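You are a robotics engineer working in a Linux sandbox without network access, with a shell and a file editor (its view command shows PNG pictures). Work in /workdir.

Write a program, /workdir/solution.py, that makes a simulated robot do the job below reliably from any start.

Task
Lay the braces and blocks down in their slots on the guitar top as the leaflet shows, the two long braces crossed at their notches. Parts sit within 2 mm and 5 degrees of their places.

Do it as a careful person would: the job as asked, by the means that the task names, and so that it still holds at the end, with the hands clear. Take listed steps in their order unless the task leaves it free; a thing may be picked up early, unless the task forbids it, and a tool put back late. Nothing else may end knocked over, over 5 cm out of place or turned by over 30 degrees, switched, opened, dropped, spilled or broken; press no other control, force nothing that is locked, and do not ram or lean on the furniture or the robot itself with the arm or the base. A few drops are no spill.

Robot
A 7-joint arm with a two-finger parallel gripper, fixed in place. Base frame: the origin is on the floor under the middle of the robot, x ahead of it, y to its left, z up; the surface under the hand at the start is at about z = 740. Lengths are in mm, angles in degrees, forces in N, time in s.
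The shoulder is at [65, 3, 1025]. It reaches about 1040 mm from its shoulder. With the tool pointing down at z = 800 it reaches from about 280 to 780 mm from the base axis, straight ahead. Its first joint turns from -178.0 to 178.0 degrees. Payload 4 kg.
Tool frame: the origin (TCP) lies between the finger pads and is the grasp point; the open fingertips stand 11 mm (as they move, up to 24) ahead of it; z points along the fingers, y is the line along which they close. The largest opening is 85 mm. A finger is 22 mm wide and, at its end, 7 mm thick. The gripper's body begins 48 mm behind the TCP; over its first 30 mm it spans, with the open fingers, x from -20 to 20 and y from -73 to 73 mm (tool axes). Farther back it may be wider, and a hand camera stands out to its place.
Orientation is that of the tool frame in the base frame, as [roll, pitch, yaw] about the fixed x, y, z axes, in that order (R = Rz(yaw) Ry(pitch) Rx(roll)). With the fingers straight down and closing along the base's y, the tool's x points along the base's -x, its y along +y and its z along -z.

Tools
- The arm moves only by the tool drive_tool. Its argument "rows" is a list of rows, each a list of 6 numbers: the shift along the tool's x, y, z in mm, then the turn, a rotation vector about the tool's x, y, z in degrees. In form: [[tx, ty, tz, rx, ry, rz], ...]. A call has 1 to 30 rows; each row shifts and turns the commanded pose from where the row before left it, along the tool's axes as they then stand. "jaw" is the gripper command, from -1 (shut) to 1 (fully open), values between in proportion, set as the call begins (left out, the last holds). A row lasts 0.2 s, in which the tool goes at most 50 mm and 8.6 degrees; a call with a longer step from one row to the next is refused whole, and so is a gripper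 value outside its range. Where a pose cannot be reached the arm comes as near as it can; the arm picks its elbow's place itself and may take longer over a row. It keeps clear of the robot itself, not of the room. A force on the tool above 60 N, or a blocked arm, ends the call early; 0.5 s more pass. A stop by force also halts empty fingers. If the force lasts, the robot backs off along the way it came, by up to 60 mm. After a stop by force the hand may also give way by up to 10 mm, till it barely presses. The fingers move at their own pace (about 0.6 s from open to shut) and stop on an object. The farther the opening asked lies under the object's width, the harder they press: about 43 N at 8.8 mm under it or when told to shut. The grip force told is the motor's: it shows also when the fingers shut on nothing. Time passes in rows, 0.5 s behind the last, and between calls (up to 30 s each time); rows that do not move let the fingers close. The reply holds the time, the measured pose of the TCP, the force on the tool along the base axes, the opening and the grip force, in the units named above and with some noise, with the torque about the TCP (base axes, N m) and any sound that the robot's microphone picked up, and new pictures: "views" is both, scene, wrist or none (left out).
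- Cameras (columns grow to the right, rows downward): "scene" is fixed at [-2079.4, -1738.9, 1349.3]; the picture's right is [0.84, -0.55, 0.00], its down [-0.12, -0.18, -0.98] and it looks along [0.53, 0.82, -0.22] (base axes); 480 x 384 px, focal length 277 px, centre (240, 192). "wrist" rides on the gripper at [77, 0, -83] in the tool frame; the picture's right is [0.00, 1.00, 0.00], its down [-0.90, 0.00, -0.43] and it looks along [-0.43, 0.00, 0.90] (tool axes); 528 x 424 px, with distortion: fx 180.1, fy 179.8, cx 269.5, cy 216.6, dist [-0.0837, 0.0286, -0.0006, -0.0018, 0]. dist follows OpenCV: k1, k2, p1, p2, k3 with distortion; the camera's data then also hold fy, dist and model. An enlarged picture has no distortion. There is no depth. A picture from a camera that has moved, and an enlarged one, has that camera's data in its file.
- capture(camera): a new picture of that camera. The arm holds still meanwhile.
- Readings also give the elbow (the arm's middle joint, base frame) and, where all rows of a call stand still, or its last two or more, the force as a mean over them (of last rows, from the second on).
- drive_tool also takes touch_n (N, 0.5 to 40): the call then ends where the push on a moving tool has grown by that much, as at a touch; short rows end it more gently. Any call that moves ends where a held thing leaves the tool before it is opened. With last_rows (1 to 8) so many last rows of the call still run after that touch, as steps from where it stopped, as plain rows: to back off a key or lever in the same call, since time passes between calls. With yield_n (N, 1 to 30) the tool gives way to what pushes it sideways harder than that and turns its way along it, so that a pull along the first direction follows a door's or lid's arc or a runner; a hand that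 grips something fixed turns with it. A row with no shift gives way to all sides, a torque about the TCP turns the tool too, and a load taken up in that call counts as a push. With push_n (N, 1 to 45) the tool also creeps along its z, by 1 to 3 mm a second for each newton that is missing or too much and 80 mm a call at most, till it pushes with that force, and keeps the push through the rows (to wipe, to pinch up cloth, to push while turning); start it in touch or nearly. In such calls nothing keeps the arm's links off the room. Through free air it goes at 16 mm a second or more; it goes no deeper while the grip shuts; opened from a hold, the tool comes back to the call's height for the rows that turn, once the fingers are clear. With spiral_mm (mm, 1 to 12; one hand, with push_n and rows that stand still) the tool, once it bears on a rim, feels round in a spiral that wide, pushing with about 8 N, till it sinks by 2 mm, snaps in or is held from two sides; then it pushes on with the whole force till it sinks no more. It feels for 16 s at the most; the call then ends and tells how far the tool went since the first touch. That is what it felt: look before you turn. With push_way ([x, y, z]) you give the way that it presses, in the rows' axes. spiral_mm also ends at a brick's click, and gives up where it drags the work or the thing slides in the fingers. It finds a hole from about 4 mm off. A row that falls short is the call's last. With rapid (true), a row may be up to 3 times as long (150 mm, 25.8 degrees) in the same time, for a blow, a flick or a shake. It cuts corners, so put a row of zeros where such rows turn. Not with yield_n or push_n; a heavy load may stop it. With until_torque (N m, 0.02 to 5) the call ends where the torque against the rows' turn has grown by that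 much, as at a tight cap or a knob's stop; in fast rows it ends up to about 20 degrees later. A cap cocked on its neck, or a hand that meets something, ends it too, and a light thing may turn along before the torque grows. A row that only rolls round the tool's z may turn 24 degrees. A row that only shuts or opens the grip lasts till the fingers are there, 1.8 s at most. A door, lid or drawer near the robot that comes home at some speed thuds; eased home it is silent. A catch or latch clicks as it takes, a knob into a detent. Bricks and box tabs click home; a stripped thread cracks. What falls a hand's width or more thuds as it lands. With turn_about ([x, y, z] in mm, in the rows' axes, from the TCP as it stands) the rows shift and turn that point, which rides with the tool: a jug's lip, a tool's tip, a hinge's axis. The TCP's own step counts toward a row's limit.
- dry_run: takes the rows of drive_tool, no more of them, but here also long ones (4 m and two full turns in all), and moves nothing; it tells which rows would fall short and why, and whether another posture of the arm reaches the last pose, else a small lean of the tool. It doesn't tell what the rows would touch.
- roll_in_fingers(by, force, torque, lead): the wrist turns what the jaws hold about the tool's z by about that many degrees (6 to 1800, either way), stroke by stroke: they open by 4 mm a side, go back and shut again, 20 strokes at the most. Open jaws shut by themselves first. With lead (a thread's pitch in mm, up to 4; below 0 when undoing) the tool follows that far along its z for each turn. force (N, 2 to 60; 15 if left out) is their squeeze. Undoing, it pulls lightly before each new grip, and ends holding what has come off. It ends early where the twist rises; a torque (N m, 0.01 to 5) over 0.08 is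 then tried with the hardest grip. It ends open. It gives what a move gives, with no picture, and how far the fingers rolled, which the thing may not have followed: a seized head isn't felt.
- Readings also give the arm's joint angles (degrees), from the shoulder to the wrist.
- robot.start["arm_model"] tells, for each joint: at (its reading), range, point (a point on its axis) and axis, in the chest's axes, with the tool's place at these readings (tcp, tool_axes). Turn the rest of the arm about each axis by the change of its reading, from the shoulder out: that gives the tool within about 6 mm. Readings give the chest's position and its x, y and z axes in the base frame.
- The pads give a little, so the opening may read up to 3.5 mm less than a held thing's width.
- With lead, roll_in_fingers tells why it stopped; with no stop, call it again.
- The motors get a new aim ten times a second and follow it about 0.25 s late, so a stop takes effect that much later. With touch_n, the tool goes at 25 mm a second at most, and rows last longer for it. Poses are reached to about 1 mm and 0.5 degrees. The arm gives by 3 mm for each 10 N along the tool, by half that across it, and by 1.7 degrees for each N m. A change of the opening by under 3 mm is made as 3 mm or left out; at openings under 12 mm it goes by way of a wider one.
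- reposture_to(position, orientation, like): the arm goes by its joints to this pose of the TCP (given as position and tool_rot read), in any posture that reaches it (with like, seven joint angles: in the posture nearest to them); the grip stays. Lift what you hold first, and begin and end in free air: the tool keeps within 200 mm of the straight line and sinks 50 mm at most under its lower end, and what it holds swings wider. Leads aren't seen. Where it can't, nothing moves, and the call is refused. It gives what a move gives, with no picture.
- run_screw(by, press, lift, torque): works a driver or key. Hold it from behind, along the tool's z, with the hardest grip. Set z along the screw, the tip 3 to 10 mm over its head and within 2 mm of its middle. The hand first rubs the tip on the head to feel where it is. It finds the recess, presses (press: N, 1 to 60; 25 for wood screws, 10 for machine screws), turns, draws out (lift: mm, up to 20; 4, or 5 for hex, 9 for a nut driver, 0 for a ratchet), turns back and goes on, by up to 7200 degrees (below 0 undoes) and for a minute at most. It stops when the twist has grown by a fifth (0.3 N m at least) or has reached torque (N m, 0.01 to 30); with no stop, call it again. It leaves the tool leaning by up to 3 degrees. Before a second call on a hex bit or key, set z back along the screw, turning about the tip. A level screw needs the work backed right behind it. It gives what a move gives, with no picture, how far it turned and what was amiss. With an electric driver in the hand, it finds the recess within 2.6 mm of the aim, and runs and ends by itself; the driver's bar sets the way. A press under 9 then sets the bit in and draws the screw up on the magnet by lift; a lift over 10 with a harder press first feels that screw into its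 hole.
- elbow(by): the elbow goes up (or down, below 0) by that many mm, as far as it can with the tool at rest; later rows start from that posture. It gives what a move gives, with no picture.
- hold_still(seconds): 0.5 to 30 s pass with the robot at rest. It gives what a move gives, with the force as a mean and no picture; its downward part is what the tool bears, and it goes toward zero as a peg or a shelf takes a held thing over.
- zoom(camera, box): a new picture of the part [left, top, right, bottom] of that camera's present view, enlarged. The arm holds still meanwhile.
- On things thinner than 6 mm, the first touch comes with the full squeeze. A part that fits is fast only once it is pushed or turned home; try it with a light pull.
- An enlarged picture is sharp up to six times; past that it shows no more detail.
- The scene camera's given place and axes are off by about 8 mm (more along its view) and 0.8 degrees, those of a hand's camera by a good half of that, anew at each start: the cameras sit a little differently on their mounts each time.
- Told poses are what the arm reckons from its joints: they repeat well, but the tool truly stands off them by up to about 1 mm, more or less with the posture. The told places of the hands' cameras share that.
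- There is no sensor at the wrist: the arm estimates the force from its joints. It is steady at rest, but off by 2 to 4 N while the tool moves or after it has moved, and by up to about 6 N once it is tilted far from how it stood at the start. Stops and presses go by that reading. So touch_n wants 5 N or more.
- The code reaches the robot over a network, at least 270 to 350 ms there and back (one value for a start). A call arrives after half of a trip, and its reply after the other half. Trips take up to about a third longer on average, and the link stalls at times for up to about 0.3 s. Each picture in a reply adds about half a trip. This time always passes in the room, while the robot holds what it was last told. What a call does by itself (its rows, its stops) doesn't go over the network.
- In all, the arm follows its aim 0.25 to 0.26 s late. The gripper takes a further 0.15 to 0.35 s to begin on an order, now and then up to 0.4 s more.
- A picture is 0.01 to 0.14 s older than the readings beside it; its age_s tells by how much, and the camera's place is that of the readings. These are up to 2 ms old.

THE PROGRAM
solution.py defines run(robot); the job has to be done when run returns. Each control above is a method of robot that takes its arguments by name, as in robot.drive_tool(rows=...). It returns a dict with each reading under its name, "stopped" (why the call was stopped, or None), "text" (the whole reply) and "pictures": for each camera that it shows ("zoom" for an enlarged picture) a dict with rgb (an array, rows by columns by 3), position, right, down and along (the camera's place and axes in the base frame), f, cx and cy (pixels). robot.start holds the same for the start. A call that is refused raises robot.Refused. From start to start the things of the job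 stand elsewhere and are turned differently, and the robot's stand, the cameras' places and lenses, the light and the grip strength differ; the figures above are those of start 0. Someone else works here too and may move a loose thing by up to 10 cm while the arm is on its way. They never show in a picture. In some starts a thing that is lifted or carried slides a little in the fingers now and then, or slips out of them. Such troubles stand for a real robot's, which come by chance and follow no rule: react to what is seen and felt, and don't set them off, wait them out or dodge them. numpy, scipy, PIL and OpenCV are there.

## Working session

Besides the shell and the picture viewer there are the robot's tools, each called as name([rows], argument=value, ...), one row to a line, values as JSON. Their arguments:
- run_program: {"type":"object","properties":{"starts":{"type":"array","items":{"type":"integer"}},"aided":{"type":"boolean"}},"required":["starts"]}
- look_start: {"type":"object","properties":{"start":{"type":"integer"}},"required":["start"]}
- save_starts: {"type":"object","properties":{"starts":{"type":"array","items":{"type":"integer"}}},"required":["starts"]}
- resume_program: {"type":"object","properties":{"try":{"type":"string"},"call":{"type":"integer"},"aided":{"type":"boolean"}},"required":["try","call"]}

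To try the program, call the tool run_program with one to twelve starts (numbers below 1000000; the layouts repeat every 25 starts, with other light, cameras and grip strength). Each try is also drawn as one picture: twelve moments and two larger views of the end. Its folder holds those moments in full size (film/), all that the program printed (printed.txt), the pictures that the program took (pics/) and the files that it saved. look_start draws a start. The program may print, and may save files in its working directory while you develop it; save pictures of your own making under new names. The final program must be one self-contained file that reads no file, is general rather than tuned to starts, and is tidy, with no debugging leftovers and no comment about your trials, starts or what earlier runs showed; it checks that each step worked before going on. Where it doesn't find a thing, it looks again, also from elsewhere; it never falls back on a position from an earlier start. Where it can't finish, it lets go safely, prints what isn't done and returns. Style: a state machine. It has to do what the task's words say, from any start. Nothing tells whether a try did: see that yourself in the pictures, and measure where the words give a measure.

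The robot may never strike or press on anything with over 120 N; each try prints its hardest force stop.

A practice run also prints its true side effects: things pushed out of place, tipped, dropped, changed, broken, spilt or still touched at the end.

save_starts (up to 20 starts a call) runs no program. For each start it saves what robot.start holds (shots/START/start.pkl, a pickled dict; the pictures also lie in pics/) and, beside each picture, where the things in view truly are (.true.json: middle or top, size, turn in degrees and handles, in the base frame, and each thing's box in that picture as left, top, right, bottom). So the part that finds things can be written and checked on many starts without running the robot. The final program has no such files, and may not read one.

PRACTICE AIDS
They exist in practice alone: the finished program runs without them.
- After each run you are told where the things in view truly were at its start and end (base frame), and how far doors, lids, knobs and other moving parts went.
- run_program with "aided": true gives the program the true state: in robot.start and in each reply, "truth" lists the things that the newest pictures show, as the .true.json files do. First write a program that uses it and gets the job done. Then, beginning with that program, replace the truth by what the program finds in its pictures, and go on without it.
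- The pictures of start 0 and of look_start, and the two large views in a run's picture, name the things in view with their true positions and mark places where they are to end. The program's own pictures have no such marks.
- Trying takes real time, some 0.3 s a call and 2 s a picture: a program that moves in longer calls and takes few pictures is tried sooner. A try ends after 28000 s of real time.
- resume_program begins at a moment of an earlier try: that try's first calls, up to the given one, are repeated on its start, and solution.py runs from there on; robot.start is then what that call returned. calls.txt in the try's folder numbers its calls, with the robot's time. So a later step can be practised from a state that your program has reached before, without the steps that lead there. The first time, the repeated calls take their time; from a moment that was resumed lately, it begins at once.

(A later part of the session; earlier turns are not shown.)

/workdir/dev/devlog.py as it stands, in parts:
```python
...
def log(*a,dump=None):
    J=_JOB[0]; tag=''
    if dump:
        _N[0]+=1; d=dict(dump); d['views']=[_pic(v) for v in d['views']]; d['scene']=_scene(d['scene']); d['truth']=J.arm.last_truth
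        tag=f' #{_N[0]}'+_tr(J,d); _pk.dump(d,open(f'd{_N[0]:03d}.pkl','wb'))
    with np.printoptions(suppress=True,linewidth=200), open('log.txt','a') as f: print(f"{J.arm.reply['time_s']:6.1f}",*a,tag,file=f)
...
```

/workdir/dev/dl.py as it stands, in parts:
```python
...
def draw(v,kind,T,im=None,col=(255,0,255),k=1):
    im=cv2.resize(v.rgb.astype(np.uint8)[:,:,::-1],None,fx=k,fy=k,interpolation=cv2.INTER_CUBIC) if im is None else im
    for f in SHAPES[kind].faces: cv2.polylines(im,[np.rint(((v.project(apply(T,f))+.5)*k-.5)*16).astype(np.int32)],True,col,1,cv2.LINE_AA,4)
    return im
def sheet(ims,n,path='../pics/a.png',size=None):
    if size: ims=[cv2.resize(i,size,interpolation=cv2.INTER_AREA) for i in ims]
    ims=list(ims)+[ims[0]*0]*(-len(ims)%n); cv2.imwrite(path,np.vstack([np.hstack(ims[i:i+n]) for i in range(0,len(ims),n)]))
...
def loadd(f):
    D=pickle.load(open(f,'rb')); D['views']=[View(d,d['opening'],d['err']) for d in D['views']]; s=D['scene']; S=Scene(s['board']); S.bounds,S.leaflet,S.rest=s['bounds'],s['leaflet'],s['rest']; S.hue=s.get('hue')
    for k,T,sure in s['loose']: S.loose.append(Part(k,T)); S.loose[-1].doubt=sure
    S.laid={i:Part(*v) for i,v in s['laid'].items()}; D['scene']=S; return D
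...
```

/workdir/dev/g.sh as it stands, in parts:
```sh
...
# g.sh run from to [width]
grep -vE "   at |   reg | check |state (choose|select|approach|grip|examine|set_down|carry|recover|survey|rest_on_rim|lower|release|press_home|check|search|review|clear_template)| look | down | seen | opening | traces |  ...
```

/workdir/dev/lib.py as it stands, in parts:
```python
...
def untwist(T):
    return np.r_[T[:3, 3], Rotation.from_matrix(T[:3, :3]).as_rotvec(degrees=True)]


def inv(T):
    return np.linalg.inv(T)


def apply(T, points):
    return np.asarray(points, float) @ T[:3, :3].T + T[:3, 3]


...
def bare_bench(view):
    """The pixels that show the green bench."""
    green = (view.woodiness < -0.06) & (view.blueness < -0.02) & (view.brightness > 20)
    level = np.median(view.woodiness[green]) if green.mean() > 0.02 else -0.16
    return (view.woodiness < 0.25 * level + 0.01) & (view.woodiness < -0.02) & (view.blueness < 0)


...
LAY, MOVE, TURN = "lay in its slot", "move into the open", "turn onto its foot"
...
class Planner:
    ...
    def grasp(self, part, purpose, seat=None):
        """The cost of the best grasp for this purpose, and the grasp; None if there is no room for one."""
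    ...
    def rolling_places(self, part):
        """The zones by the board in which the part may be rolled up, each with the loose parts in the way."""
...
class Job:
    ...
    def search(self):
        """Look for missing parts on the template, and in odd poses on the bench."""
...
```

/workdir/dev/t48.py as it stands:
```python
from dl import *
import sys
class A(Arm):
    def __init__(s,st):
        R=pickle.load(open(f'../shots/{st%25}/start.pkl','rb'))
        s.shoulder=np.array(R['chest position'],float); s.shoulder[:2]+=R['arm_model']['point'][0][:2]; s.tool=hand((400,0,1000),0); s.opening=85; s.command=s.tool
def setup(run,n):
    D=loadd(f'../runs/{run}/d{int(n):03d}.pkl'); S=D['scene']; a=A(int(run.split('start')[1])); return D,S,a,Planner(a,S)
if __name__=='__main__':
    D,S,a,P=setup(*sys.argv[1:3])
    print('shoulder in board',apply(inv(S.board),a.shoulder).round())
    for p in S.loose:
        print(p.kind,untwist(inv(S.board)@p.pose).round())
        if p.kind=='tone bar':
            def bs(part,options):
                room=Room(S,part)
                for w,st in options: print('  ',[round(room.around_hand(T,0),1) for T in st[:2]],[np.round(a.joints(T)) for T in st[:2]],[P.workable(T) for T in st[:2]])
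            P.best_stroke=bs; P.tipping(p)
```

View /workdir/pics/a.png

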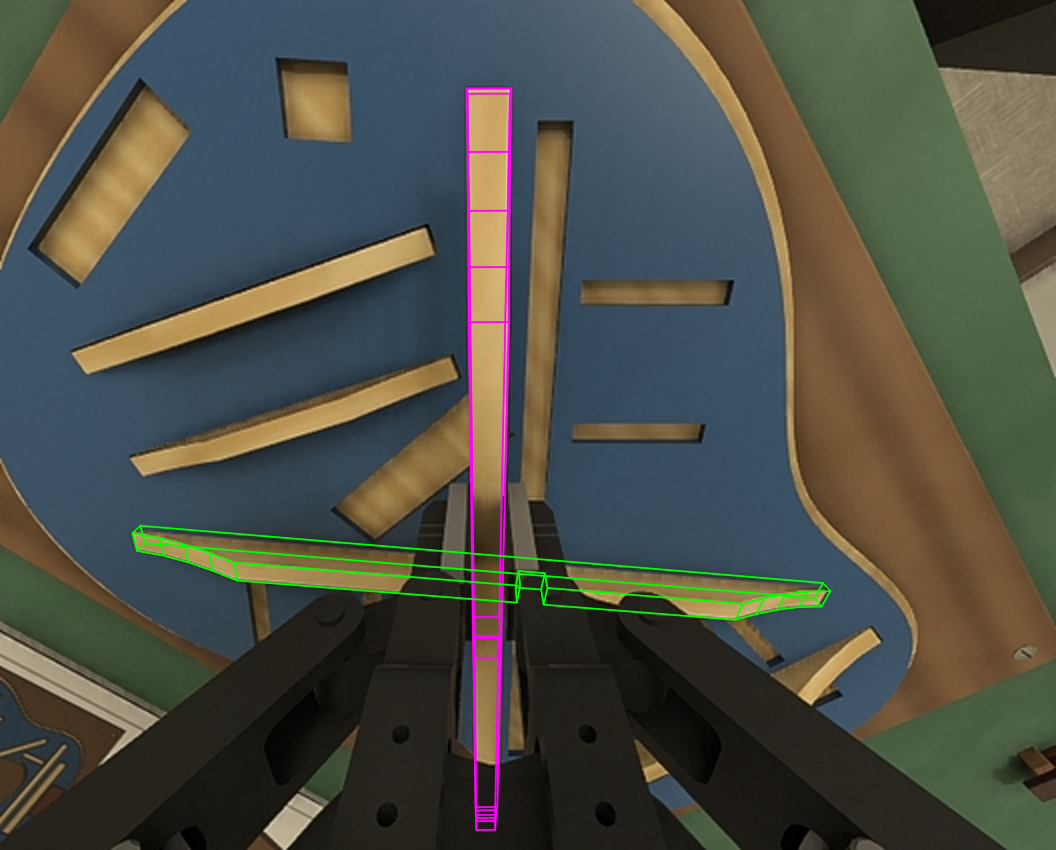

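```bash
cd /workdir/dev; python3 - <<'E'
import glob,re,collections
st=collections.defaultdict(list); ph=collections.defaultdict(list)
for f in sorted(glob.glob('../runs/0[234]*/log.txt')):
    if int(f.split('/')[2][:3])<26: continue
    kind=None; state=None; hs=[]
    for l in open(f):
        m=re.search(r'SLOT (\d+) (.*) cost',l)
        if m: kind=m.group(2)
        m=re.search(r'state (\w+)',l)
        if m:
            if state=='lower': st[kind].append((len(hs),m.group(1)[:3],hs))
            if state=='press_home': ph[kind].append(len(hs))
            state=m.group(1); hs=[]
        m=re.search(r'touch \[(.*?)\]',l)
        if m: hs.append(-float(m.group(1).split()[2]))
for k,v in st.items():
    print(k,len(v),sorted(collections.Counter((n,s) for n,s,_ in v).items()),'| press',sorted(collections.Counter(ph[k]).items()))
for k in ('long lower brace','thick brace','tone bar'):
    print(k,[np for n,s,np in st[k] if n>1])
E
```

```text
flat strip 20 [((1, 'rel'), 19), ((2, 'rel'), 1)] | press [(1, 20), (4, 2)]
square cleat 19 [((1, 'rel'), 18), ((2, 'rel'), 1)] | press [(1, 19)]
bridge plate 18 [((1, 'rel'), 18)] | press [(1, 16), (2, 1), (4, 1)]
short brace 106 [((1, 'rel'), 73), ((2, 'rel'), 11), ((3, 'rel'), 7), ((4, 'rel'), 4), ((6, 'rel'), 2), ((7, 'lif'), 7), ((8, 'rel'), 1), ((15, 'lif'), 1)] | press [(1, 94), (4, 4)]
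thick brace 22 [((1, 'rel'), 19), ((3, 'rel'), 1), ((4, 'rel'), 2)] | press [(1, 22)]
tone bar 36 [((1, 'rel'), 34), ((3, 'rel'), 1), ((4, 'rel'), 1)] | press [(1, 36)]
long lower brace 14 [((1, 'rel'), 14)] | press [(1, 14)]
long upper brace 79 [((1, 'rel'), 8), ((2, 'rel'), 3), ((3, 'rel'), 1), ((7, 'lif'), 39), ((15, 'lif'), 28)] | press [(1, 12)]
tail block 9 [((1, 'rel'), 9)] | press [(1, 9)]
neck block 9 [((1, 'rel'), 9)] | press [(1, 9)]
long lower brace []
thick brace [[3.56, 2.13, 0.37], [2.8, 1.9, 1.8, -0.5], [1.9, 2.11, 2.0, 0.2]]
tone bar [[3.69, 1.91, 0.1], [1.9, 1.79, 2.61, -0.6]]
```

```bash
cd /workdir/dev; python3 - <<'E'
import glob,re,collections
for f in sorted(glob.glob('../runs/0[234]*/log.txt')):
    if int(f.split('/')[2][:3])<26: continue
    kind=None; state=None; hs=[]; n=0; last=''
    for l in open(f):
        m=re.search(r'SLOT (\d+) (.*) cost',l)
        if m: kind=m.group(2); slot=m.group(1); sl=l
        if 'inhand' in l: last=l
        m=re.search(r'state (\w+)',l)
        if m:
            if state=='lower' and len(hs)>3:
                n+=1
                if kind.startswith('short') or n<3: print(f.split('/')[2],l.split()[0],slot,[round(h,1) for h in hs[:8]],m.group(1)[:3],re.sub(r'\s+',' ',last[last.find('['):]),sl[sl.find('['):sl.find(']')])
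            state=m.group(1); hs=[]
        m=re.search(r'touch \[(.*?)\]',l)
        if m: hs.append(-float(m.group(1).split()[2]))
E
```

```text
026_start10 254.8 3 [1.7, 1.3, 1.2, 1.2, 1.2, 1.2, 1.3] lif [ 0.02 -0.05 -0.01] 0.77 6.8 #17 truth [-0.4 -0.3 -0.3] 0 tilt 0  [19, 7, 1, 0, 0
026_start10 320.7 3 [2.4, 1.6, 1.2, 0.7] rel [ 0.6 -0.09 -0.11] 0.77 7.1 #20 truth [-0.2 -0.1 -1.2] 0 tilt 5  [19, 7, 1, 0, 0
026_start10 443.8 6 [3.0, 3.6, 2.6, -0.4] rel [ 0.13 -0.01 -0.03] 1.0 6.8 #32 truth [-0.8 0.1 -1.1] 0 tilt 0  [19, 7, 1, 0, 0
026_start10 495.6 7 [2.9, 4.1, 1.6, 1.1, 0.9, 0.5] rel [-0.1 0.04 -0.11] 1.0 6.8 #36 truth [-1.1 0.8 -0.1] 0 tilt 0  [19, 7, 1, 0, 0
026_start2 334.7 6 [3.0, 2.5, 3.5, -0.4] rel [-0.15 0.09 -0.12] 1.0 6.8 #28 truth [-0.4 -0. -0.5] 0 tilt 1  [19, 7, 1, 0, 0
026_start2 643.5 13 [2.9, 2.6, 3.0, 3.2, 2.5, 2.8, 2.5] lif [0.21 0.05 0.11] 1.0 8.7 #60 truth [-0.4 -0.2 -0.1] 0 tilt 0  [21, 9, 1, 0, 0
026_start8 354.8 5 [1.4, 1.8, 1.2, 1.1, 1.5, 1.3, 1.2] lif [ 0.12 0.04 -0.03] 1.0 6.8 #25 truth [-1.4 0.1 -0.1] -0 tilt 0  [19, 7, 1, 6, 0
030_start17 230.1 3 [3.2, 0.3, 3.2, 3.1, 0.6, 0.3, 0.3] lif [-0.05 0.09 -0.13] 0.78 6.8 #16 truth [ 0.3 1.1 -0. ] 1 tilt 1  [19, 7, 0, 0
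030_start17 301.9 4 [3.1, 2.9, 0.3, 2.6, 2.3, 2.4, 3.8] lif [ 0.06 -0.02 0.06] 0.86 6.8 #21 truth [ 0.2 0.7 -0.6] 0 tilt 0  [19, 7, 0, 0
030_start18 277.9 4 [3.1, 0.3, 3.2, 0.4, 3.1, 3.6, 3.3] lif [ 0. -0. -0.01] 0.8 6.8 #20 truth [-0.8 -1. -0.7] 0 tilt 0  [19, 7, 0, 0
030_start18 609.9 8 [3.7, 3.9, 3.6, 0.4] rel [-0.09 -0.02 -0.01] 1.0 6.8 #45 truth [-1.8 -0. -0.4] 0 tilt 0  [19, 7, 0, 0
030_start23 262.0 3 [2.1, 1.0, 1.3, 1.4, 3.5, 0.3] rel [-0.02 0.01 -0.04] 0.78 6.8 #18 truth [-0.6 -0.5 -1.6] 0 tilt 1  [19, 7, 0, 0
030_start23 365.7 5 [2.9, 1.7, 1.1, 4.2, 1.3, 1.2, 1.0] lif [ 0.06 -0.04 -0.11] 0.91 6.8 #26 truth [-0.6 1.6 -1. ] 0 tilt 1  [19, 7, 0, 0
030_start23 557.8 5 [3.0, 3.0, 0.7, 3.0, 2.8, 2.7, 1.2, 1.2] lif [-0.5 -0.02 -0.03] 0.8 6.8 #35 truth [-0.7 1.7 -0.8] -0 tilt 1  [19, 7, 0, 0
030_start23 715.9 5 [1.5, 1.4, 1.3, 1.5, 1.3, 2.3, 2.3] lif [-0.44 -0.01 -0.05] 0.82 6.8 #43 truth [-0.8 1.3 0.4] 0 tilt 0  [19, 7, 0, 0
030_start23 751.7 5 [1.3, 1.7, 1.1, 4.3, 1.5, 1.1, 1.2, 0.4] rel [ 0.72 -0.04 0.04] 0.81 6.8 #44 truth [-0.8 1.2 -0.5] 0 tilt 5  [19, 7, 0, 0
047_start0 762.3 11 [1.9, 1.8, 2.6, -0.6] rel [-0.02 -0.05 0.05] 0.94 8.0 #44 truth [-0.5 -0.4 -0.8] -0 tilt 1  [20, 8, 0, 0
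047_start1 116.0 9 [2.8, 1.9, 1.8, -0.5] rel [-0.02 -0.09 0.09] 1.0 12.0 #4 truth [ 0.7 0.9 -0.1] 0 tilt 0  [24, 12, 0, 0
047_start12 956.6 13 [1.7, 2.6, 2.2, 1.2, 1.6, 1.1, 2.5] lif [-0.05 0.1 0.11] 0.97 8.7 #61 truth [-0.3 1. -1.2] -0 tilt 0  [21, 9, 0, 0
047_start12 1056.8 13 [3.6, 2.8, 3.2, 3.5, 3.4, 3.5, 3.6] lif [-0. 0.01 -0.01] 1.0 8.7 #67 truth [ 0.4 1.2 -1.1] 0 tilt 0  [21, 9, 0, 0
047_start17 113.4 9 [1.9, 2.1, 2.0, 0.2] rel [ 0.02 -0.01 0.03] 1.0 11.9 #4 truth [ 0.5 -0. -0.5] 0 tilt 0  [24, 12, 0, 0
047_start4 922.2 13 [1.7, 1.5, 1.7, 1.3, 1.0, 0.9, 1.4] lif [ 0.09 0.09 -0.02] 0.95 8.8 #55 truth [-0.6 -0.1 -2.6] -0 tilt 0  [21, 9, 0, 0
```

```bash
cd /workdir/dev; python3 - <<'E'
import glob,re,collections,numpy as np
rows=[]
for f in sorted(glob.glob('../runs/0[34]*/log.txt')):
    state=None
    for l in open(f):
        m=re.search(r'state (\w+)',l)
        if m: state=m.group(1)
        m=re.search(r'check \[(.*?)\] (\S+) wrong (\d+) (\d+) slot (\d+)',l)
        if m: rows.append((f.split('/')[2],l.split()[0],state,int(m.group(5)),*map(float,m.group(1).split()),float(m.group(2)),int(m.group(3))/max(1,int(m.group(4)))))
print(len(rows))
A=np.array([r[4:] for r in rows]); print(np.percentile(np.abs(A),[1,5,50,90,95,99],axis=0).round(2))
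for r in rows:
    if r[0]!='047_start12' and (abs(r[4])>1.8 or abs(r[5])>1.3 or r[7]<0.6 or r[8]>0.4): print(*r[:-1],round(r[-1],2))
E
```

```text
438
[[0.   0.01 0.   0.52 0.  ]
 [0.03 0.03 0.01 0.54 0.  ]
 [0.24 0.32 0.1  1.   0.03]
 [0.65 0.79 0.3  1.   0.34]
 [0.77 1.55 0.43 1.   0.42]
 [1.19 2.09 0.74 1.   0.5 ]]
030_start17 254.4 check 3 0.16 0.14 -0.31 0.4 0.0
030_start18 303.0 check 4 0.84 0.66 -0.12 1.0 0.42
030_start18 1038.5 review 8 -0.48 -0.09 0.27 1.0 0.44
030_start21 547.9 review 5 -0.14 -0.36 -0.08 1.0 0.54
030_start21 1237.5 review 7 -0.46 0.57 -0.78 1.0 0.46
030_start21 1237.5 review 14 0.52 1.45 -0.83 1.0 0.06
030_start21 1300.6 review 5 -0.03 -0.34 -0.02 1.0 0.46
030_start21 1300.6 review 7 -0.19 0.06 -0.71 1.0 0.54
030_start22 565.4 review 8 0.62 -0.24 -0.19 1.0 0.48
030_start22 868.1 review 8 0.08 -0.35 0.04 1.0 0.43
030_start22 1153.2 review 8 0.36 -0.26 -0.01 1.0 0.52
030_start22 1289.7 review 8 0.05 -0.29 0.02 1.0 0.49
030_start24 681.2 review 8 -0.42 0.15 -0.1 1.0 0.42
```

```bash
cd /workdir/dev; awk '$1>=300' ../runs/047_start11/log.txt | grep -vE "   at |   reg |state (choose|select)" | sed 's/np.float64//g; s/array//g; s/  */ /g' | cut -c1-140 | head -70
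```

```text
 301.3 inhand [ 0.16 -0.04 -0.06] 1.0 8.1 #18 truth [ 0.2 1.3 -0.5] -0 tilt 0
 301.3 state rest_on_rim 
 306.3 touch [ 0.78 -0.35 -0.05 0.4 0.2 0.02] [0.3, -0.8, 1.6] 
 306.3 state lower 
 309.8 touch [ 0.43 -0.4 -0.1 -0.3 0.2 0.02] [0.7, 0.2, 3.0] 
 309.8 state release 
 312.6 state press_home 
 318.2 touch [-0.16 -0.37 0.19 0.1 -0. -0. ] [0.7, -1.3, 2.0] 
 320.0 state check 
 320.0 seen #19
 320.0 check [ 0.58 0.17 -0.06] 1.0 wrong 0 144 slot 10 
 320.0 SLOT 11 tone bar cost 0.5 [20, 8, 0, 0] lay [180. 0. -0.] 
 320.0 state approach 
 323.7 look [ 0.48 -2.31 -0.17] 1.0 #20
 330.7 down [-0.25 0.15 0.34 0.1 0. 0.29] None 
 330.7 state grip 
 332.5 grip 8.1 20.5 [-0.6, -1.1, 0.9] 
 332.5 inhand [ 0.01 -0.26 -0. ] 1.0 8.1 #21 truth [ 0.7 -0.3 -1. ] -1 tilt 0
 332.5 state carry 
 339.6 HOOK 11 travel 
 339.6 TROUBLE hook 
 339.6 state recover 
 339.6 opening 0.0 [317. 200. 867.] 
 345.9 state survey 
 371.3 found 14 ['tone b -0.00'] #22
 371.3 state examine 
 381.3 examined [('tone bar', ([ 0., 1., -0.]), ([ 1., 1., -0.]))] #23
 381.3 state stand_up 
 381.3 state approach 
 386.4 look [-0.07 -0.01 0.03] 1.0 #24
 393.4 down [ 0.06 -0.43 -0.2 0.2 -0.1 -0.37] None 
 393.4 state grip 
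 395.2 grip 8.8 21.3 [0.4, -0.7, 1.6] 
 395.2 state set_down 
 405.7 touch [ 0.45 0.67 0.46 -0. 0.2 0.03] [0.1, -0.6, 1.4] 
 410.3 state stand_up 
 410.3 state make_room 
 410.3 state push 
 418.3 look [0.41 0. 0. ] 0.67 #25
 418.3 state survey 
 444.1 found 14 ['tone b -0.00'] #26
 444.1 state examine 
 453.6 examined [('tone bar', ([ 0., 1., -0.]), ([ 1., 2., -0.]))] #27
 453.6 state stand_up 
 453.6 state make_room 
 453.6 state push 
 463.5 look [ 0.04 -0. -0. ] 0.74 #28
 463.5 state survey 
 489.1 found 14 ['tone b 0.00'] #29
 489.1 state examine 
 498.9 examined [('tone bar', ([ 0., 1., -0.]), ([ 1., 2., -0.]))] #30
 498.9 state stand_up 
 498.9 state make_room 
 498.9 state push 
 508.5 look [-0.06 0. 0. ] 0.68 #31
 508.5 state survey 
 534.0 found 14 ['tone b -0.00'] #32
 534.0 state examine 
 543.3 examined [('tone bar', ([ 0., 1., -0.]), ([ 1., 1., -0.]))] #33
 543.3 state stand_up 
 543.3 state make_room 
 543.3 state push 
 553.3 look [ 0.32 0. -0. ] 0.71 #34
 553.3 state survey 
 580.8 found 14 ['tone b -0.00'] #35
 580.8 state examine 
 590.5 examined [('tone bar', ([ 0., 1., -0.]), ([ 2., 2., -0.]))] #36
 590.5 state stand_up 
 590.5 state make_room 
```

```bash
cd /workdir/dev; python3 - <<'E'
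from t48 import *
np.set_printoptions(suppress=True,precision=1,linewidth=160)
D,S,a,P=setup('047_start11',25); v=D['views'][0]
print('bounds',S.bounds,'shoulder',apply(inv(S.board),a.shoulder))
for p in S.loose:
    if p.kind=='tone bar':
        print(untwist(inv(S.board)@p.pose), apply(inv(S.board),p.middle)); part=p
print([ (t['name'],apply(inv(S.board),t['centre']),t['yaw']) for t in D['truth'] if 'tone' in t['name']])
im=draw(v,D['kind'],D['pose'])
D2=loadd('../runs/047_start11/d024.pkl'); im2=draw(D2['views'][0],D2['kind'],D2['pose']); print(apply(inv(S.board),D2['pose'][:3,3]))
sheet([im2,im],2)
print([(apply(inv(S.board),z[:3,3]),[p.kind for p in w]) for z,w in P.rolling_places(part)])
E
```

```text
bounds [[-202.5 -595. ]
 [ 490.5  600.5]] shoulder [-460.6 -124.1  285.7]
[-185.1 -179.5    4.    65.9   74.3   74.3] [-178.7 -178.7    4. ]
[('tone bar', array([-178.6, -179.3,    4.7]), -38.0), ('tone bar', array([  18.8, -109.7,   22.7]), -159.0)]
[ 18.5 270.    0. ]
[(array([117. , 227.5,   0. ]), []), (array([ 82. , 227.5,   0. ]), []), (array([-82. , 227.5,   0. ]), []), (array([ 47. , 227.5,   0. ]), []), (array([-47. , 227.5,   0. ]), []), (array([ 12. , 227.5,   0. ]), []), (array([-12. , 227.5,   0. ]), []), (array([ -82. , -221.5,    0. ]), ['long lower brace']), (array([ -47. , -221.5,    0. ]), ['long lower brace']), (array([  12. , -221.5,    0. ]), ['long lower brace']), (array([ -12. , -221.5,    0. ]), ['long lower brace'])]
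```

View /workdir/pics/a.png

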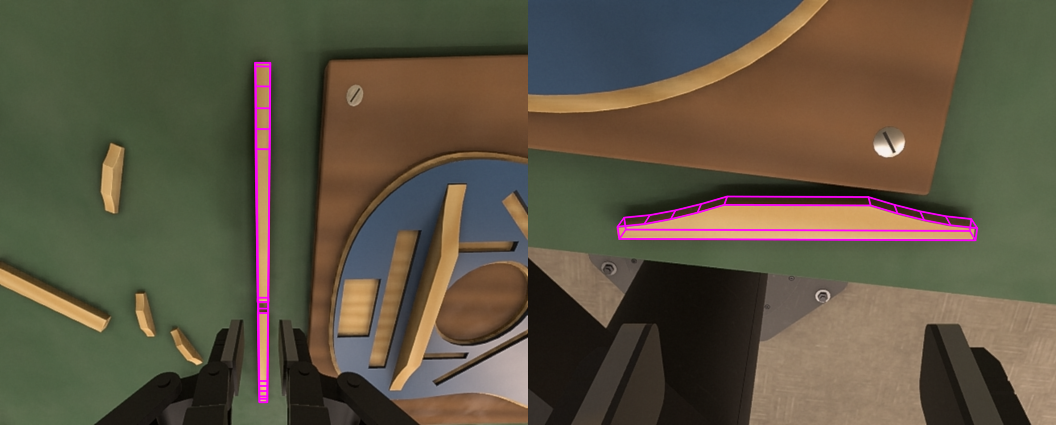

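```bash
cd /workdir/dev; sed -n 1,110p p2_vis.py; python3 - <<'E'
from t48 import *
np.set_printoptions(suppress=True,precision=2,linewidth=160)
D,S,a,P=setup('047_start11',25); v=D['views'][0]
for r in range(186,246,3): print(r,v.rgb[r,270],round(float(v.woodiness[r,270]),2),round(float(v.blueness[r,270]),2),bare_bench(v)[r,270],round(float(v.warm[r,270]),1))
E
```

```text
# ------------------------------------------------------------------ pictures
class View:
    """A picture of the hand camera, with the camera's pose corrected by `mount_error`."""

    def __init__(self, picture, opening, mount_error):
        self.rgb = np.asarray(picture["rgb"], np.float32)
        self.focal = np.array([picture["f"], picture.get("fy", picture["f"])], float)
        self.centre = np.array([picture["cx"], picture["cy"]], float) - 0.5
        self.dist = np.asarray(picture.get("dist", np.zeros(5)), float)
        u, _, vt = np.linalg.svd(np.array([picture[k] for k in ("right", "down", "along")], float).T)
        told = np.eye(4)
        told[:3, :3], told[:3, 3] = u @ vt, picture["position"]
        self.tool, self.opening = told @ inv(MOUNT), opening
        self.correct(mount_error)
        red, green, blue = np.moveaxis(cv2.GaussianBlur(self.rgb, (0, 0), 0.8), 2, 0)
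        self.warm, self.yellow = red - green, red - blue
        self.woodiness = self.warm / (red + green + 10)
        self.blueness = (blue - np.maximum(red, green)) / (blue + green + 10)
        self.brightness, self.hue = green, self.warm / np.maximum(self.yellow, 1)
        self.contrast = self.warm

    def showing(self, mask):
        """This view, with the mask for what stands out in it."""
        view = copy.copy(self)
        view.contrast = cv2.GaussianBlur(40 * mask.astype(np.float32), (0, 0), 0.8)
        return view

    def correct(self, mount_error):
        self.camera = self.tool @ MOUNT @ twist(mount_error)
        self.eye = self.camera[:3, 3]

    def displace(self, by):
        self.tool, self.camera = by @ self.tool, by @ self.camera
        self.eye = self.camera[:3, 3]

    def project(self, points, camera=None):
        camera = self.camera if camera is None else camera
        local = (np.asarray(points, float) - camera[:3, 3]) @ camera[:3, :3]
        flat = local[..., :2] / np.maximum(local[..., 2:], 2.0)
        if self.dist.any():
            k1, k2, p1, p2 = self.dist[:4]
            x, y = flat[..., 0], flat[..., 1]
            r = np.minimum(x * x + y * y, 5.0)
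            gain = 1 + k1 * r + k2 * r * r
            flat = np.stack([x * gain + 2 * p1 * x * y + p2 * (r + 2 * x * x),
                             y * gain + 2 * p2 * x * y + p1 * (r + 2 * y * y)], -1)
        return np.clip(flat * self.focal + self.centre, -2e4, 2e4)

    def onto_level(self, pixels, z):
        """Where the rays of these pixels meet the height z."""
        flat = (np.asarray(pixels, float).reshape(-1, 2) - self.centre) / self.focal
        if self.dist.any():
            flat = cv2.undistortPoints(flat[:, None], np.eye(3), self.dist)[:, 0]
        rays = np.c_[flat, np.ones(len(flat))] @ self.camera[:3, :3].T
        return self.eye + rays * ((z - self.eye[2]) / np.minimum(rays[:, 2:], -0.05))

    def on_level(self, z):
        rows, cols = self.warm.shape
        return self.onto_level(np.stack(np.meshgrid(np.arange(cols), np.arange(rows)), -1), z)

    def inside(self, pixels, margin=0.0):
        rows, cols = self.warm.shape
        return ((pixels >= margin) & (pixels <= np.array([cols, rows]) - 1 - margin)).all(-1)

    def faces(self, points):
        """Whether a solid lies ahead of the camera."""
        return ((points - self.eye) @ self.camera[:3, 2]).mean() > 10

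    def sample(self, image, pixels):
        return ndimage.map_coordinates(image, [pixels[..., 1], pixels[..., 0]], order=1, mode="nearest")

    def lookup(self, mask, pixels):
        rows, cols = mask.shape
        at = np.clip(np.rint(pixels), 0, (cols - 1, rows - 1)).astype(int)
        return mask[at[..., 1], at[..., 0]]

    def paint(self, solids=(), faces=(), grow=0):
        """The mask of convex point sets and of flat polygons, given in the base frame."""
        mask = np.zeros(self.warm.shape, np.uint8)
        for points in solids:
            if self.dist.any():
                points = (points[:, None] + (points[None] - points[:, None])
                          * np.array([0, 0.25, 0.5])[:, None, None, None]).reshape(-1, 3)
            hull = cv2.convexHull(np.rint(self.project(points) * 16).astype(np.int32))
            cv2.fillConvexPoly(mask, hull, 1, cv2.LINE_8, 4)
        for points in faces:
            cv2.fillPoly(mask, [np.rint(self.project(points) * 16).astype(np.int32)], 1, cv2.LINE_8, 4)
        if grow:
            mask = cv2.dilate(mask, np.ones((2 * grow + 1,) * 2, np.uint8))
        return mask > 0

    def paint_part(self, kind, T, grow=0):
        return self.paint(faces=[apply(T, face) for face in SHAPES[kind].faces], grow=grow)

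    def fingers(self, margin=2.0):
        return self.paint([apply(self.tool, s) for s in finger_solids(self.opening, margin)])

    def edge_frames(self, points, tangents, outwards):
        """Pixels of edge points, their outward normals and the pixels per mm across the edge."""
        pixels = self.project(points)
        along = self.project(points + 0.1 * tangents) - pixels
        normals = along[:, ::-1] * (1, -1) / (np.linalg.norm(along, axis=1)[:, None] + 1e-9)
        side = ((self.project(points + 0.1 * outwards) - pixels) * normals).sum(1)
        zoom = self.focal[0] / np.maximum((points - self.eye) @ self.camera[:3, 2], 2.0)
        return pixels, normals * np.where(side < 0, -1, 1)[:, None], zoom

    def find_edges(self, image, pixels, normals, reach):
        """The steepest fall of `image` along each normal: how far off it is, and how steep."""
        span = float(np.max(reach)) + 3
        steps = np.arange(-span, span + 0.25, 0.5)
186 [22. 23. 15.] -0.01 -0.17 False -0.8
189 [16. 17.  8.] -0.01 -0.25 False -0.4
192 [15. 14.  6.] 0.01 -0.26 False 0.4
195 [15. 13.  5.] 0.06 -0.4 False 2.5
198 [54. 39. 20.] 0.14 -0.49 False 14.2
201 [57. 40. 19.] 0.16 -0.56 False 17.3
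204 [90. 62. 27.] 0.16 -0.55 False 28.6
207 [211. 163. 102.] 0.12 -0.39 False 46.9
210 [211. 163.  99.] 0.13 -0.41 False 48.4
213 [211. 162.  98.] 0.13 -0.42 False 48.7
216 [213. 164. 100.] 0.13 -0.41 False 48.9
219 [215. 167. 104.] 0.12 -0.4 False 48.2
222 [218. 170. 108.] 0.12 -0.38 False 47.3
225 [221. 175. 114.] 0.11 -0.36 False 45.9
228 [220. 175. 115.] 0.11 -0.35 False 44.3
231 [223. 179. 119.] 0.11 -0.34 False 43.5
234 [225. 182. 123.] 0.1 -0.32 False 42.8
237 [226. 189. 131.] 0.08 -0.28 False 35.0
240 [75. 79. 49.] -0.01 -0.2 False -1.7
243 [79. 90. 65.] -0.06 -0.16 True -11.3
```

```bash
cd /workdir/dev; grep -n "TROUBLE" ../runs/047_start13/log.txt | head -5; T=$(grep -m1 "nothing was felt" ../runs/047_start13/log.txt | awk '{print $1}'); awk -v t=$T '$1>=t-110 && $1<=t+25' ../runs/047_start13/log.txt | grep -vE "   at |   reg |state (choose|select)" | sed 's/np.float64//g; s/array//g; s/  */ /g' | cut -c1-160 | head -50
```

```text
43: 137.0 TROUBLE hook 
104: 266.3 TROUBLE hook 
163: 374.8 TROUBLE hook 
206: 472.5 TROUBLE nothing was felt 
212: 489.8 TROUBLE nothing was felt 
 364.9 down [-0.15 0.07 -0.41 0.3 0.1 -0.34] None 
 364.9 state grip 
 366.7 grip 9.3 23.8 [0.5, 1.1, -0.2] 
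 366.7 inhand [ 0.26 -0.11 0.16] 1.0 9.3 #26 truth [ 1. 0.1 -0.7] -0 tilt 0
 366.7 state carry 
 374.8 HOOK 12 travel 
 374.8 TROUBLE hook 
 374.8 state recover 
 374.8 opening 0.0 [415. 399. 869.] 
 380.9 state survey 
 406.7 found 12 [] #27
 406.7 state search 
 429.9 seen #28
 429.9 traces [(False, ([245., 474., 768.])), (False, ([187., 456., 761.])), (False, ([376., 519., 779.])), (False, ([416., 380., 754.]))] 
 448.4 round [245. 474. 768.] #29
 448.4 strays 4579 [('long ', 19270, (0.99)), ('long ', 19085, (0.99)), ('long ', 18009, (1.0)), ('long ', 13278, (0.93))] 
 448.4 state clear_template 
 448.4 clear long lower brace [-15. 158. 31. 21. 117. 104.] [29. 17. 0. 0.] 
 448.4 state approach 
 454.6 look [0. 0. 0.] 1.0 #30
 461.9 down [-0.17 0.45 0.62 0.3 -0.1 0.26] None 
 461.9 state grip 
 463.8 grip 17.3 24.1 [-0.3, 1.6, 0.9] 
 463.8 state set_down 
 472.5 touch [ 0.34 0.29 22.08 0.1 0.1 -0.24] [0.4, 1.1, 0.3] 
 472.5 TROUBLE nothing was felt 
 472.5 state recover 
 472.5 opening 16.3 [293. 633. 769.] 
 480.0 state set_down 
 489.8 touch [-0.16 0.08 23.48 -0.1 -0.2 -0.34] [0.3, 0.2, 0.9] 
 489.8 TROUBLE nothing was felt 
 489.8 state recover 
 489.8 opening 16.0 [292. 633. 767.] 
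 496.0 state set_down 
```

```bash
cd /workdir/dev; awk '$1>=215 && $1<=480' ../runs/047_start17/log.txt | grep -vE "   at |   reg |state (choose|select)" | sed 's/np.float64//g; s/array//g; s/  */ /g' | cut -c1-150 | head -80; cat x_roll3.py
```

```text
 218.4 round [462. -82. 762.] #10
 218.4 strays 2550 [('tone ', 6887, (0.99)), ('tone ', 6887, (0.99)), ('tone ', 6892, (1.0)), ('tone ', 3786, (0.72))] 
 218.4 state clear_template 
 218.4 clear tone bar [ 17. -108. 23. -22. -112. 116.] [25. 13. 0. 0.] 
 218.4 state approach 
 221.8 look [ 0. 0. -0.] 1.0 #11
 228.8 down [ 0.19 -0.24 0.75 0. 0. -0.43] None 
 228.8 state grip 
 230.6 grip 12.9 35.0 [-0.9, -0.6, 2.4] 
 230.6 state set_down 
 234.3 TROUBLE stopped in row 13: the held thing left the tool; the commanded pose is now the measured one 
 234.3 state recover 
 234.3 opening 0.0 [ 408. -307. 815.] 
 243.1 state survey 
 267.9 found 15 ['tone b -0.92'] #12
 267.9 state examine 
 279.2 examined [('tone bar', ([ 0., -0., -1.]), ([-1., 0., -1.]))] #13
 279.2 state review 
 301.3 seen #14
 301.3 check [-0.41 -0.19 0.18] 1.0 wrong 6 1212 slot 9 
 301.3 SLOT 10 tone bar cost 2.8 [20, 8, 12, 0] lay [ 0. 12. -0.] 
 301.3 state approach 
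 306.1 look [ 0.88 0.25 -0.1 ] 1.0 #15
 313.3 down [ 0.34 0.01 0.22 -0.2 -0.3 0. ] None 
 313.3 state grip 
 315.1 grip 8.2 34.8 [-1.3, -1.2, -0.2] 
 315.1 inhand [0.22 0.05 0.05] 1.0 8.2 #16 truth [ 0.9 0.6 -1.1] -0 tilt 0
 315.1 state carry 
 319.8 inhand [-0.06 -0.04 -0.01] 1.0 8.2 #17 truth [ 0.8 -0.8 -0.6] -0 tilt 0
 319.8 state rest_on_rim 
 325.0 touch [-0.35 0.02 0.36 -0.07 0.2 0.34] [-1.0, -0.4, 0.1] 
 325.0 state lower 
 328.5 touch [ 0.51 -0.62 0. 0.03 0.2 -0.15] [-0.7, -1.0, 0.4] 
 328.5 state release 
 331.4 state press_home 
 337.5 touch [ 0.73 0.21 0.01 0.2 -0.3 -0.1 ] [-0.2, 0.4, 1.1] 
 339.4 state check 
 339.4 seen #18
 339.4 check [-0.39 0.14 0.08] 1.0 wrong 0 142 slot 10 
 339.4 state stand_up 
 339.4 state push 
 342.7 look [ 0.67 0.05 -0.19] 0.99 #19
 351.9 touch [ 0.16 -0.29 0.37 0.3 0. 0.05] [0.1, -0.6, 1.2] 
 354.7 pushed [ 0.1 0.53 -0.3 0.3 0.1 0.04] [0.6, -1.0, 2.2] 
 357.4 arc [0.7, -0.4, 0.0] None 
 359.2 state examine 
 366.5 examined [('tone bar', ([-0., 0., -1.]), ([-2., -0., 0.]))] #20
 366.5 state stand_up 
 366.5 state push 
 372.4 look [ 0.37 0.2 -0. ] 0.99 #21
 381.4 touch [ 0.65 0.13 0.16 0. -0. -0.06] [0.3, 0.7, 1.1] 
 384.3 pushed [ 0.11 0.83 -1. 0. -0. -0.06] [0.7, 0.0, 0.9] 
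 386.9 arc [0.1, -1.5, -1.0] None 
 388.7 state examine 
 395.9 examined [('tone bar', ([-0., -0., -1.]), ([ 1., -0., -0.]))] #22
 395.9 state stand_up 
 395.9 state push 
 401.9 look [ 0.42 -0.04 0. ] 0.97 #23
 410.8 touch [-0.59 0.15 0.13 0.2 0.1 -0.08] [-0.4, 0.3, 0.9] 
 413.6 pushed [ 0.02 -0.08 0.3 0.2 0.1 0.42] [0.2, -1.0, 0.5] 
 416.2 arc [-0.5, -0.2, 0.8] None 
 418.0 state examine 
 425.2 examined [('tone bar', ([-0., 0., -1.]), ([-2., -0., 0.]))] #24
 425.2 state stand_up 
 425.2 state push 
 431.2 look [0.71 0.18 0.03] 0.99 #25
 440.1 touch [ 0.24 -0.14 0.28 0. -0. -0.01] [-0.4, 1.0, 1.1] 
 443.0 pushed [ 0.24 -0.23 -0.1 -0.1 0. -0.01] [0.3, 0.0, -0.5] 
 445.6 arc [0.0, -1.0, 0.7] None 
 447.4 state examine 
 454.6 examined [('tone bar', ([ 0., -0., -1.]), ([-1., 0., -0.]))] #26
 454.6 state stand_up 
 454.6 state approach 
 458.6 look [-0.37 0.07 0.16] 1.0 #27
 465.7 down [-0. -0.36 -0.08 -0. 0.2 0.14] None 
 465.7 state grip 
 467.7 grip 8.2 34.5 [0.2, 0.2, 1.0] 
 467.7 state set_down 
 474.2 touch [ 0.12 -0.22 -6.41 -0.1 -0.2 -0.02] [-0.5, -0.8, 1.0] 
 476.1 touch [ 0.32 -0.42 -6.31 -0.1 -0.2 -0.02] [-0.3, 0.0, 1.3] 
import sys
from dl import *
D=loadd('../runs/032_start5/d001.pkl'); S=D['scene']
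open('../solution.py','w').write(open('lib.py').read()+f'''
log=lambda *a,**k:None
def run(robot):
    arm=Arm(robot); B=np.array({S.board.tolist()}); way=B[:3,1]
    T0=arm.tool.copy(); Y=hand_angles(T0)[0]; X=[135.]; name=['tone bar']
    def at(x,z): return hand(apply(B,(X[0],-222-x-11,z+tip_length(0))),Y)
    def G(x,z,o=9): return hand(apply(B,(X[0],-222-x,z+tip_length(o))),Y+90)
    def tipnow():
        t=apply(inv(B),arm.tool[:3,3]); return np.array([-222-11-t[1],t[2]-tip_length(0)]).round(1)
    def part():
        r=robot.capture(camera='wrist')
        t=[t for t in r['truth'] if t['name']==name[0]]; t=min(t,key=lambda t:np.linalg.norm(np.array(t['centre'])-arm.tool[:3,3]))
        c=apply(inv(B),t['centre']); X[0]=c[0]
        return -222-c[1],c[2],t.get('tilt') or 0,wrap(t['yaw']-heading(B),180)
    def up():
        arm.command=arm.tool; arm.move(raised(arm.tool,8),raised(arm.tool,35))
    def fetch(c,yaw,z,to,newX,dz=0):
        T=hand((*c,B[2,3]+z+tip_length(9)),heading(B)+wrap(yaw-heading(B),180))
        arm.move(raised(arm.tool,60),raised(T,100),raised(T,40),jaw=jaw_for(26)); arm.move(T); arm.set_jaws(0,3); X[0]=newX
        arm.move(raised(T,100),G(to,100),G(to,20+dz)); arm.move(G(to,z+.5+dz)); arm.set_jaws(22,3); up()
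    def reset(h,w):
        for _ in range(3):
            x,z,tilt,yaw=part()
            if z>12:
                zz=8 if tilt<45 else 4
                arm.move(G(x,45),jaw=jaw_for(26)); arm.move(G(x,12+zz)); arm.set_jaws(0,3); arm.move(G(x,35),G(18,35),G(18,15)); arm.move(G(18,zz+.5)); arm.set_jaws(22,3); up()
                x,z,tilt,yaw=part()
            arm.move(at(x+h/2-3,40),jaw=-1); arm.set_jaws(0,2)
            if tilt>45: return x
            x+=h/2-3
            arm.move(at(x,w+5)); arm.feel(at(x,w-8),9,2); z=tipnow()[1]
            arm.drive([at(x+w*np.sin(a)+3-3*np.cos(a),z-1+3*np.sin(a)+w*np.cos(a)-w) for a in np.radians(np.arange(0,50,6))]); up()
    def trial(h,w,c,px,pz,end,n):
        x=reset(h,w)+w/2+6
        arm.move(at(x,30),at(x,c)); arm.feel(at(w-px-2,c),8,2); x0=tipnow()
        A=[(w-px,z) for z in np.linspace(c,12,4)[:-1]]+[((w-px)*np.cos(a),12+(w-pz)*np.sin(a)) for a in np.radians(np.linspace(0,90,n+1))]
        A+=[(-end*t,12+w-pz) for t in (.5,1)]
        arm.drive([at(*p) for p in A]); s=arm.reply['stopped']
        f=(np.array(arm.reply['force'])@B[:3,:3])[1:].round(1); t=tipnow(); up(); p=part()
        print('OK  ' if p[2]<10 else 'fail',(c,px,pz,end,n),x0,'tip',t,'F',f,'part',np.round(p,1),s and s[:30])
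    up()
'''+sys.stdin.read())
```

```bash
cd /workdir/dev; awk '$1>=465 && $1<=620' ../runs/047_start17/log.txt | grep -vE "   at |   reg |state (choose|select)" | sed 's/np.float64//g; s/array//g; s/  */ /g' | cut -c1-130 | head -40; python3 - <<'E'
from t48 import *
np.set_printoptions(suppress=True,precision=1,linewidth=160)
ims=[]
for n in (22,26,27):
    D,S,a,P=setup('047_start17',n)
    part=[p for p in S.loose if p.kind=='tone bar'][0]
    print(untwist(inv(S.board)@part.pose),[ (apply(inv(S.board),t['centre']),t['yaw'],t.get('tilt'),t.get('foot_top_z')) for t in D['truth'] if 'tone' in t['name']])
    ims.append(draw(D['views'][0],part.kind,part.pose))
c,g=P.grasp(part,MOVE); print(c,g[1:],untwist(inv(part.pose)@g.tool))
sheet(ims,3)
E
```

```text
 465.7 down [-0. -0.36 -0.08 -0. 0.2 0.14] None 
 465.7 state grip 
 467.7 grip 8.2 34.5 [0.2, 0.2, 1.0] 
 467.7 state set_down 
 474.2 touch [ 0.12 -0.22 -6.41 -0.1 -0.2 -0.02] [-0.5, -0.8, 1.0] 
 476.1 touch [ 0.32 -0.42 -6.31 -0.1 -0.2 -0.02] [-0.3, 0.0, 1.3] 
 476.1 state set_down 
 482.7 touch [-0.06 0.36 0.19 -0.1 0.3 -0.02] [0.7, -0.8, -0.2] 
 487.6 state examine 
 492.5 examined [('tone bar', ([ 0., -0., -1.]), ([ 0., 0., -0.]))] #28
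 492.5 state stand_up 
 492.5 state push 
 498.6 look [ 0.24 -0.11 0.03] 0.98 #29
 507.7 touch [-0.13 0.36 -0.08 -0. -0.1 -0.06] [-1.8, 0.6, 2.3] 
 510.6 pushed [ 0.27 0.16 -0. -0.1 0.4 -0.06] [0.7, -1.0, 0.7] 
 513.2 arc [0.9, -0.6, 1.1] None 
 515.1 state examine 
 522.2 examined [('tone bar', ([-0., -0., -1.]), ([-3., 0., 0.]))] #30
 522.2 state stand_up 
 522.2 state push 
 528.7 look [ 0.3 0.08 -0.07] 0.98 #31
 537.9 touch [ 0.81 0.17 -0. 0.2 0.1 -0.18] [-0.3, 0.0, 0.8] 
 540.7 pushed [-0.49 0.55 -0. -0.3 0. -0.18] [1.6, -1.1, 0.5] 
 543.3 arc [0.1, -0.5, 0.1] None 
 545.1 state examine 
 552.4 examined [('tone bar', ([ 0., -0., -1.]), ([-1., -0., -0.]))] #32
 552.4 state stand_up 
 552.4 state push 
 558.7 look [ 0.52 -0.26 -0.01] 0.97 #33
 568.0 touch [-0.52 -0.86 -0.04 -0. -0. 0.18] [-0.7, -0.4, 1.3] 
 570.9 pushed [-0.13 -0.03 0.8 -0. -0. 0.18] [0.5, 0.4, 2.1] 
 573.5 arc [0.9, -0.9, 2.5] None 
 575.3 state examine 
 582.5 examined [('tone bar', ([ 0., -0., -1.]), ([-4., 1., -0.]))] #34
 582.5 state stand_up 
 582.5 state push 
 588.8 look [ 0.55 0.17 -0.03] 0.98 #35
 597.9 touch [ 0.15 0.47 0.08 -0.1 -0. 0.34] [0.4, -1.4, 2.4] 
 600.8 pushed [-0.04 -0.08 0.2 -0.1 0.1 -0.16] [0.9, -0.5, 0.9] 
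 603.4 arc [0.6, -1.5, 3.2] None 
[ -26.7 -339.7   13.   123.9  130.6   -0. ] [(array([ -26.3, -339.5,    7.5]), -87.0, 180, [740.0, 753.0]), (array([  17.6, -108.5,   22.5]), -24.0, 0, [755.0, 768.0])]
[ -37.4 -339.    13.  -124.4 -130.     0. ] [(array([ -36.3, -339.5,    7.5]), -87.0, 180, [740.0, 753.0]), (array([  17.6, -108.5,   22.5]), -24.0, 0, [755.0, 768.0])]
[ -37.4 -339.    13.  -124.4 -130.     0. ] [(array([ -36.3, -339.5,    7.5]), -87.0, 180, [740.0, 753.0]), (array([  17.6, -108.5,   22.5]), -24.0, 0, [755.0, 768.0])]
0.17938657784189463 (np.float64(20.00000037854847), np.float64(8.00000037854847), 0, 0.0, 'move into the open') [   0.    -0.   -12.4    0.    -0.  -180. ]
```

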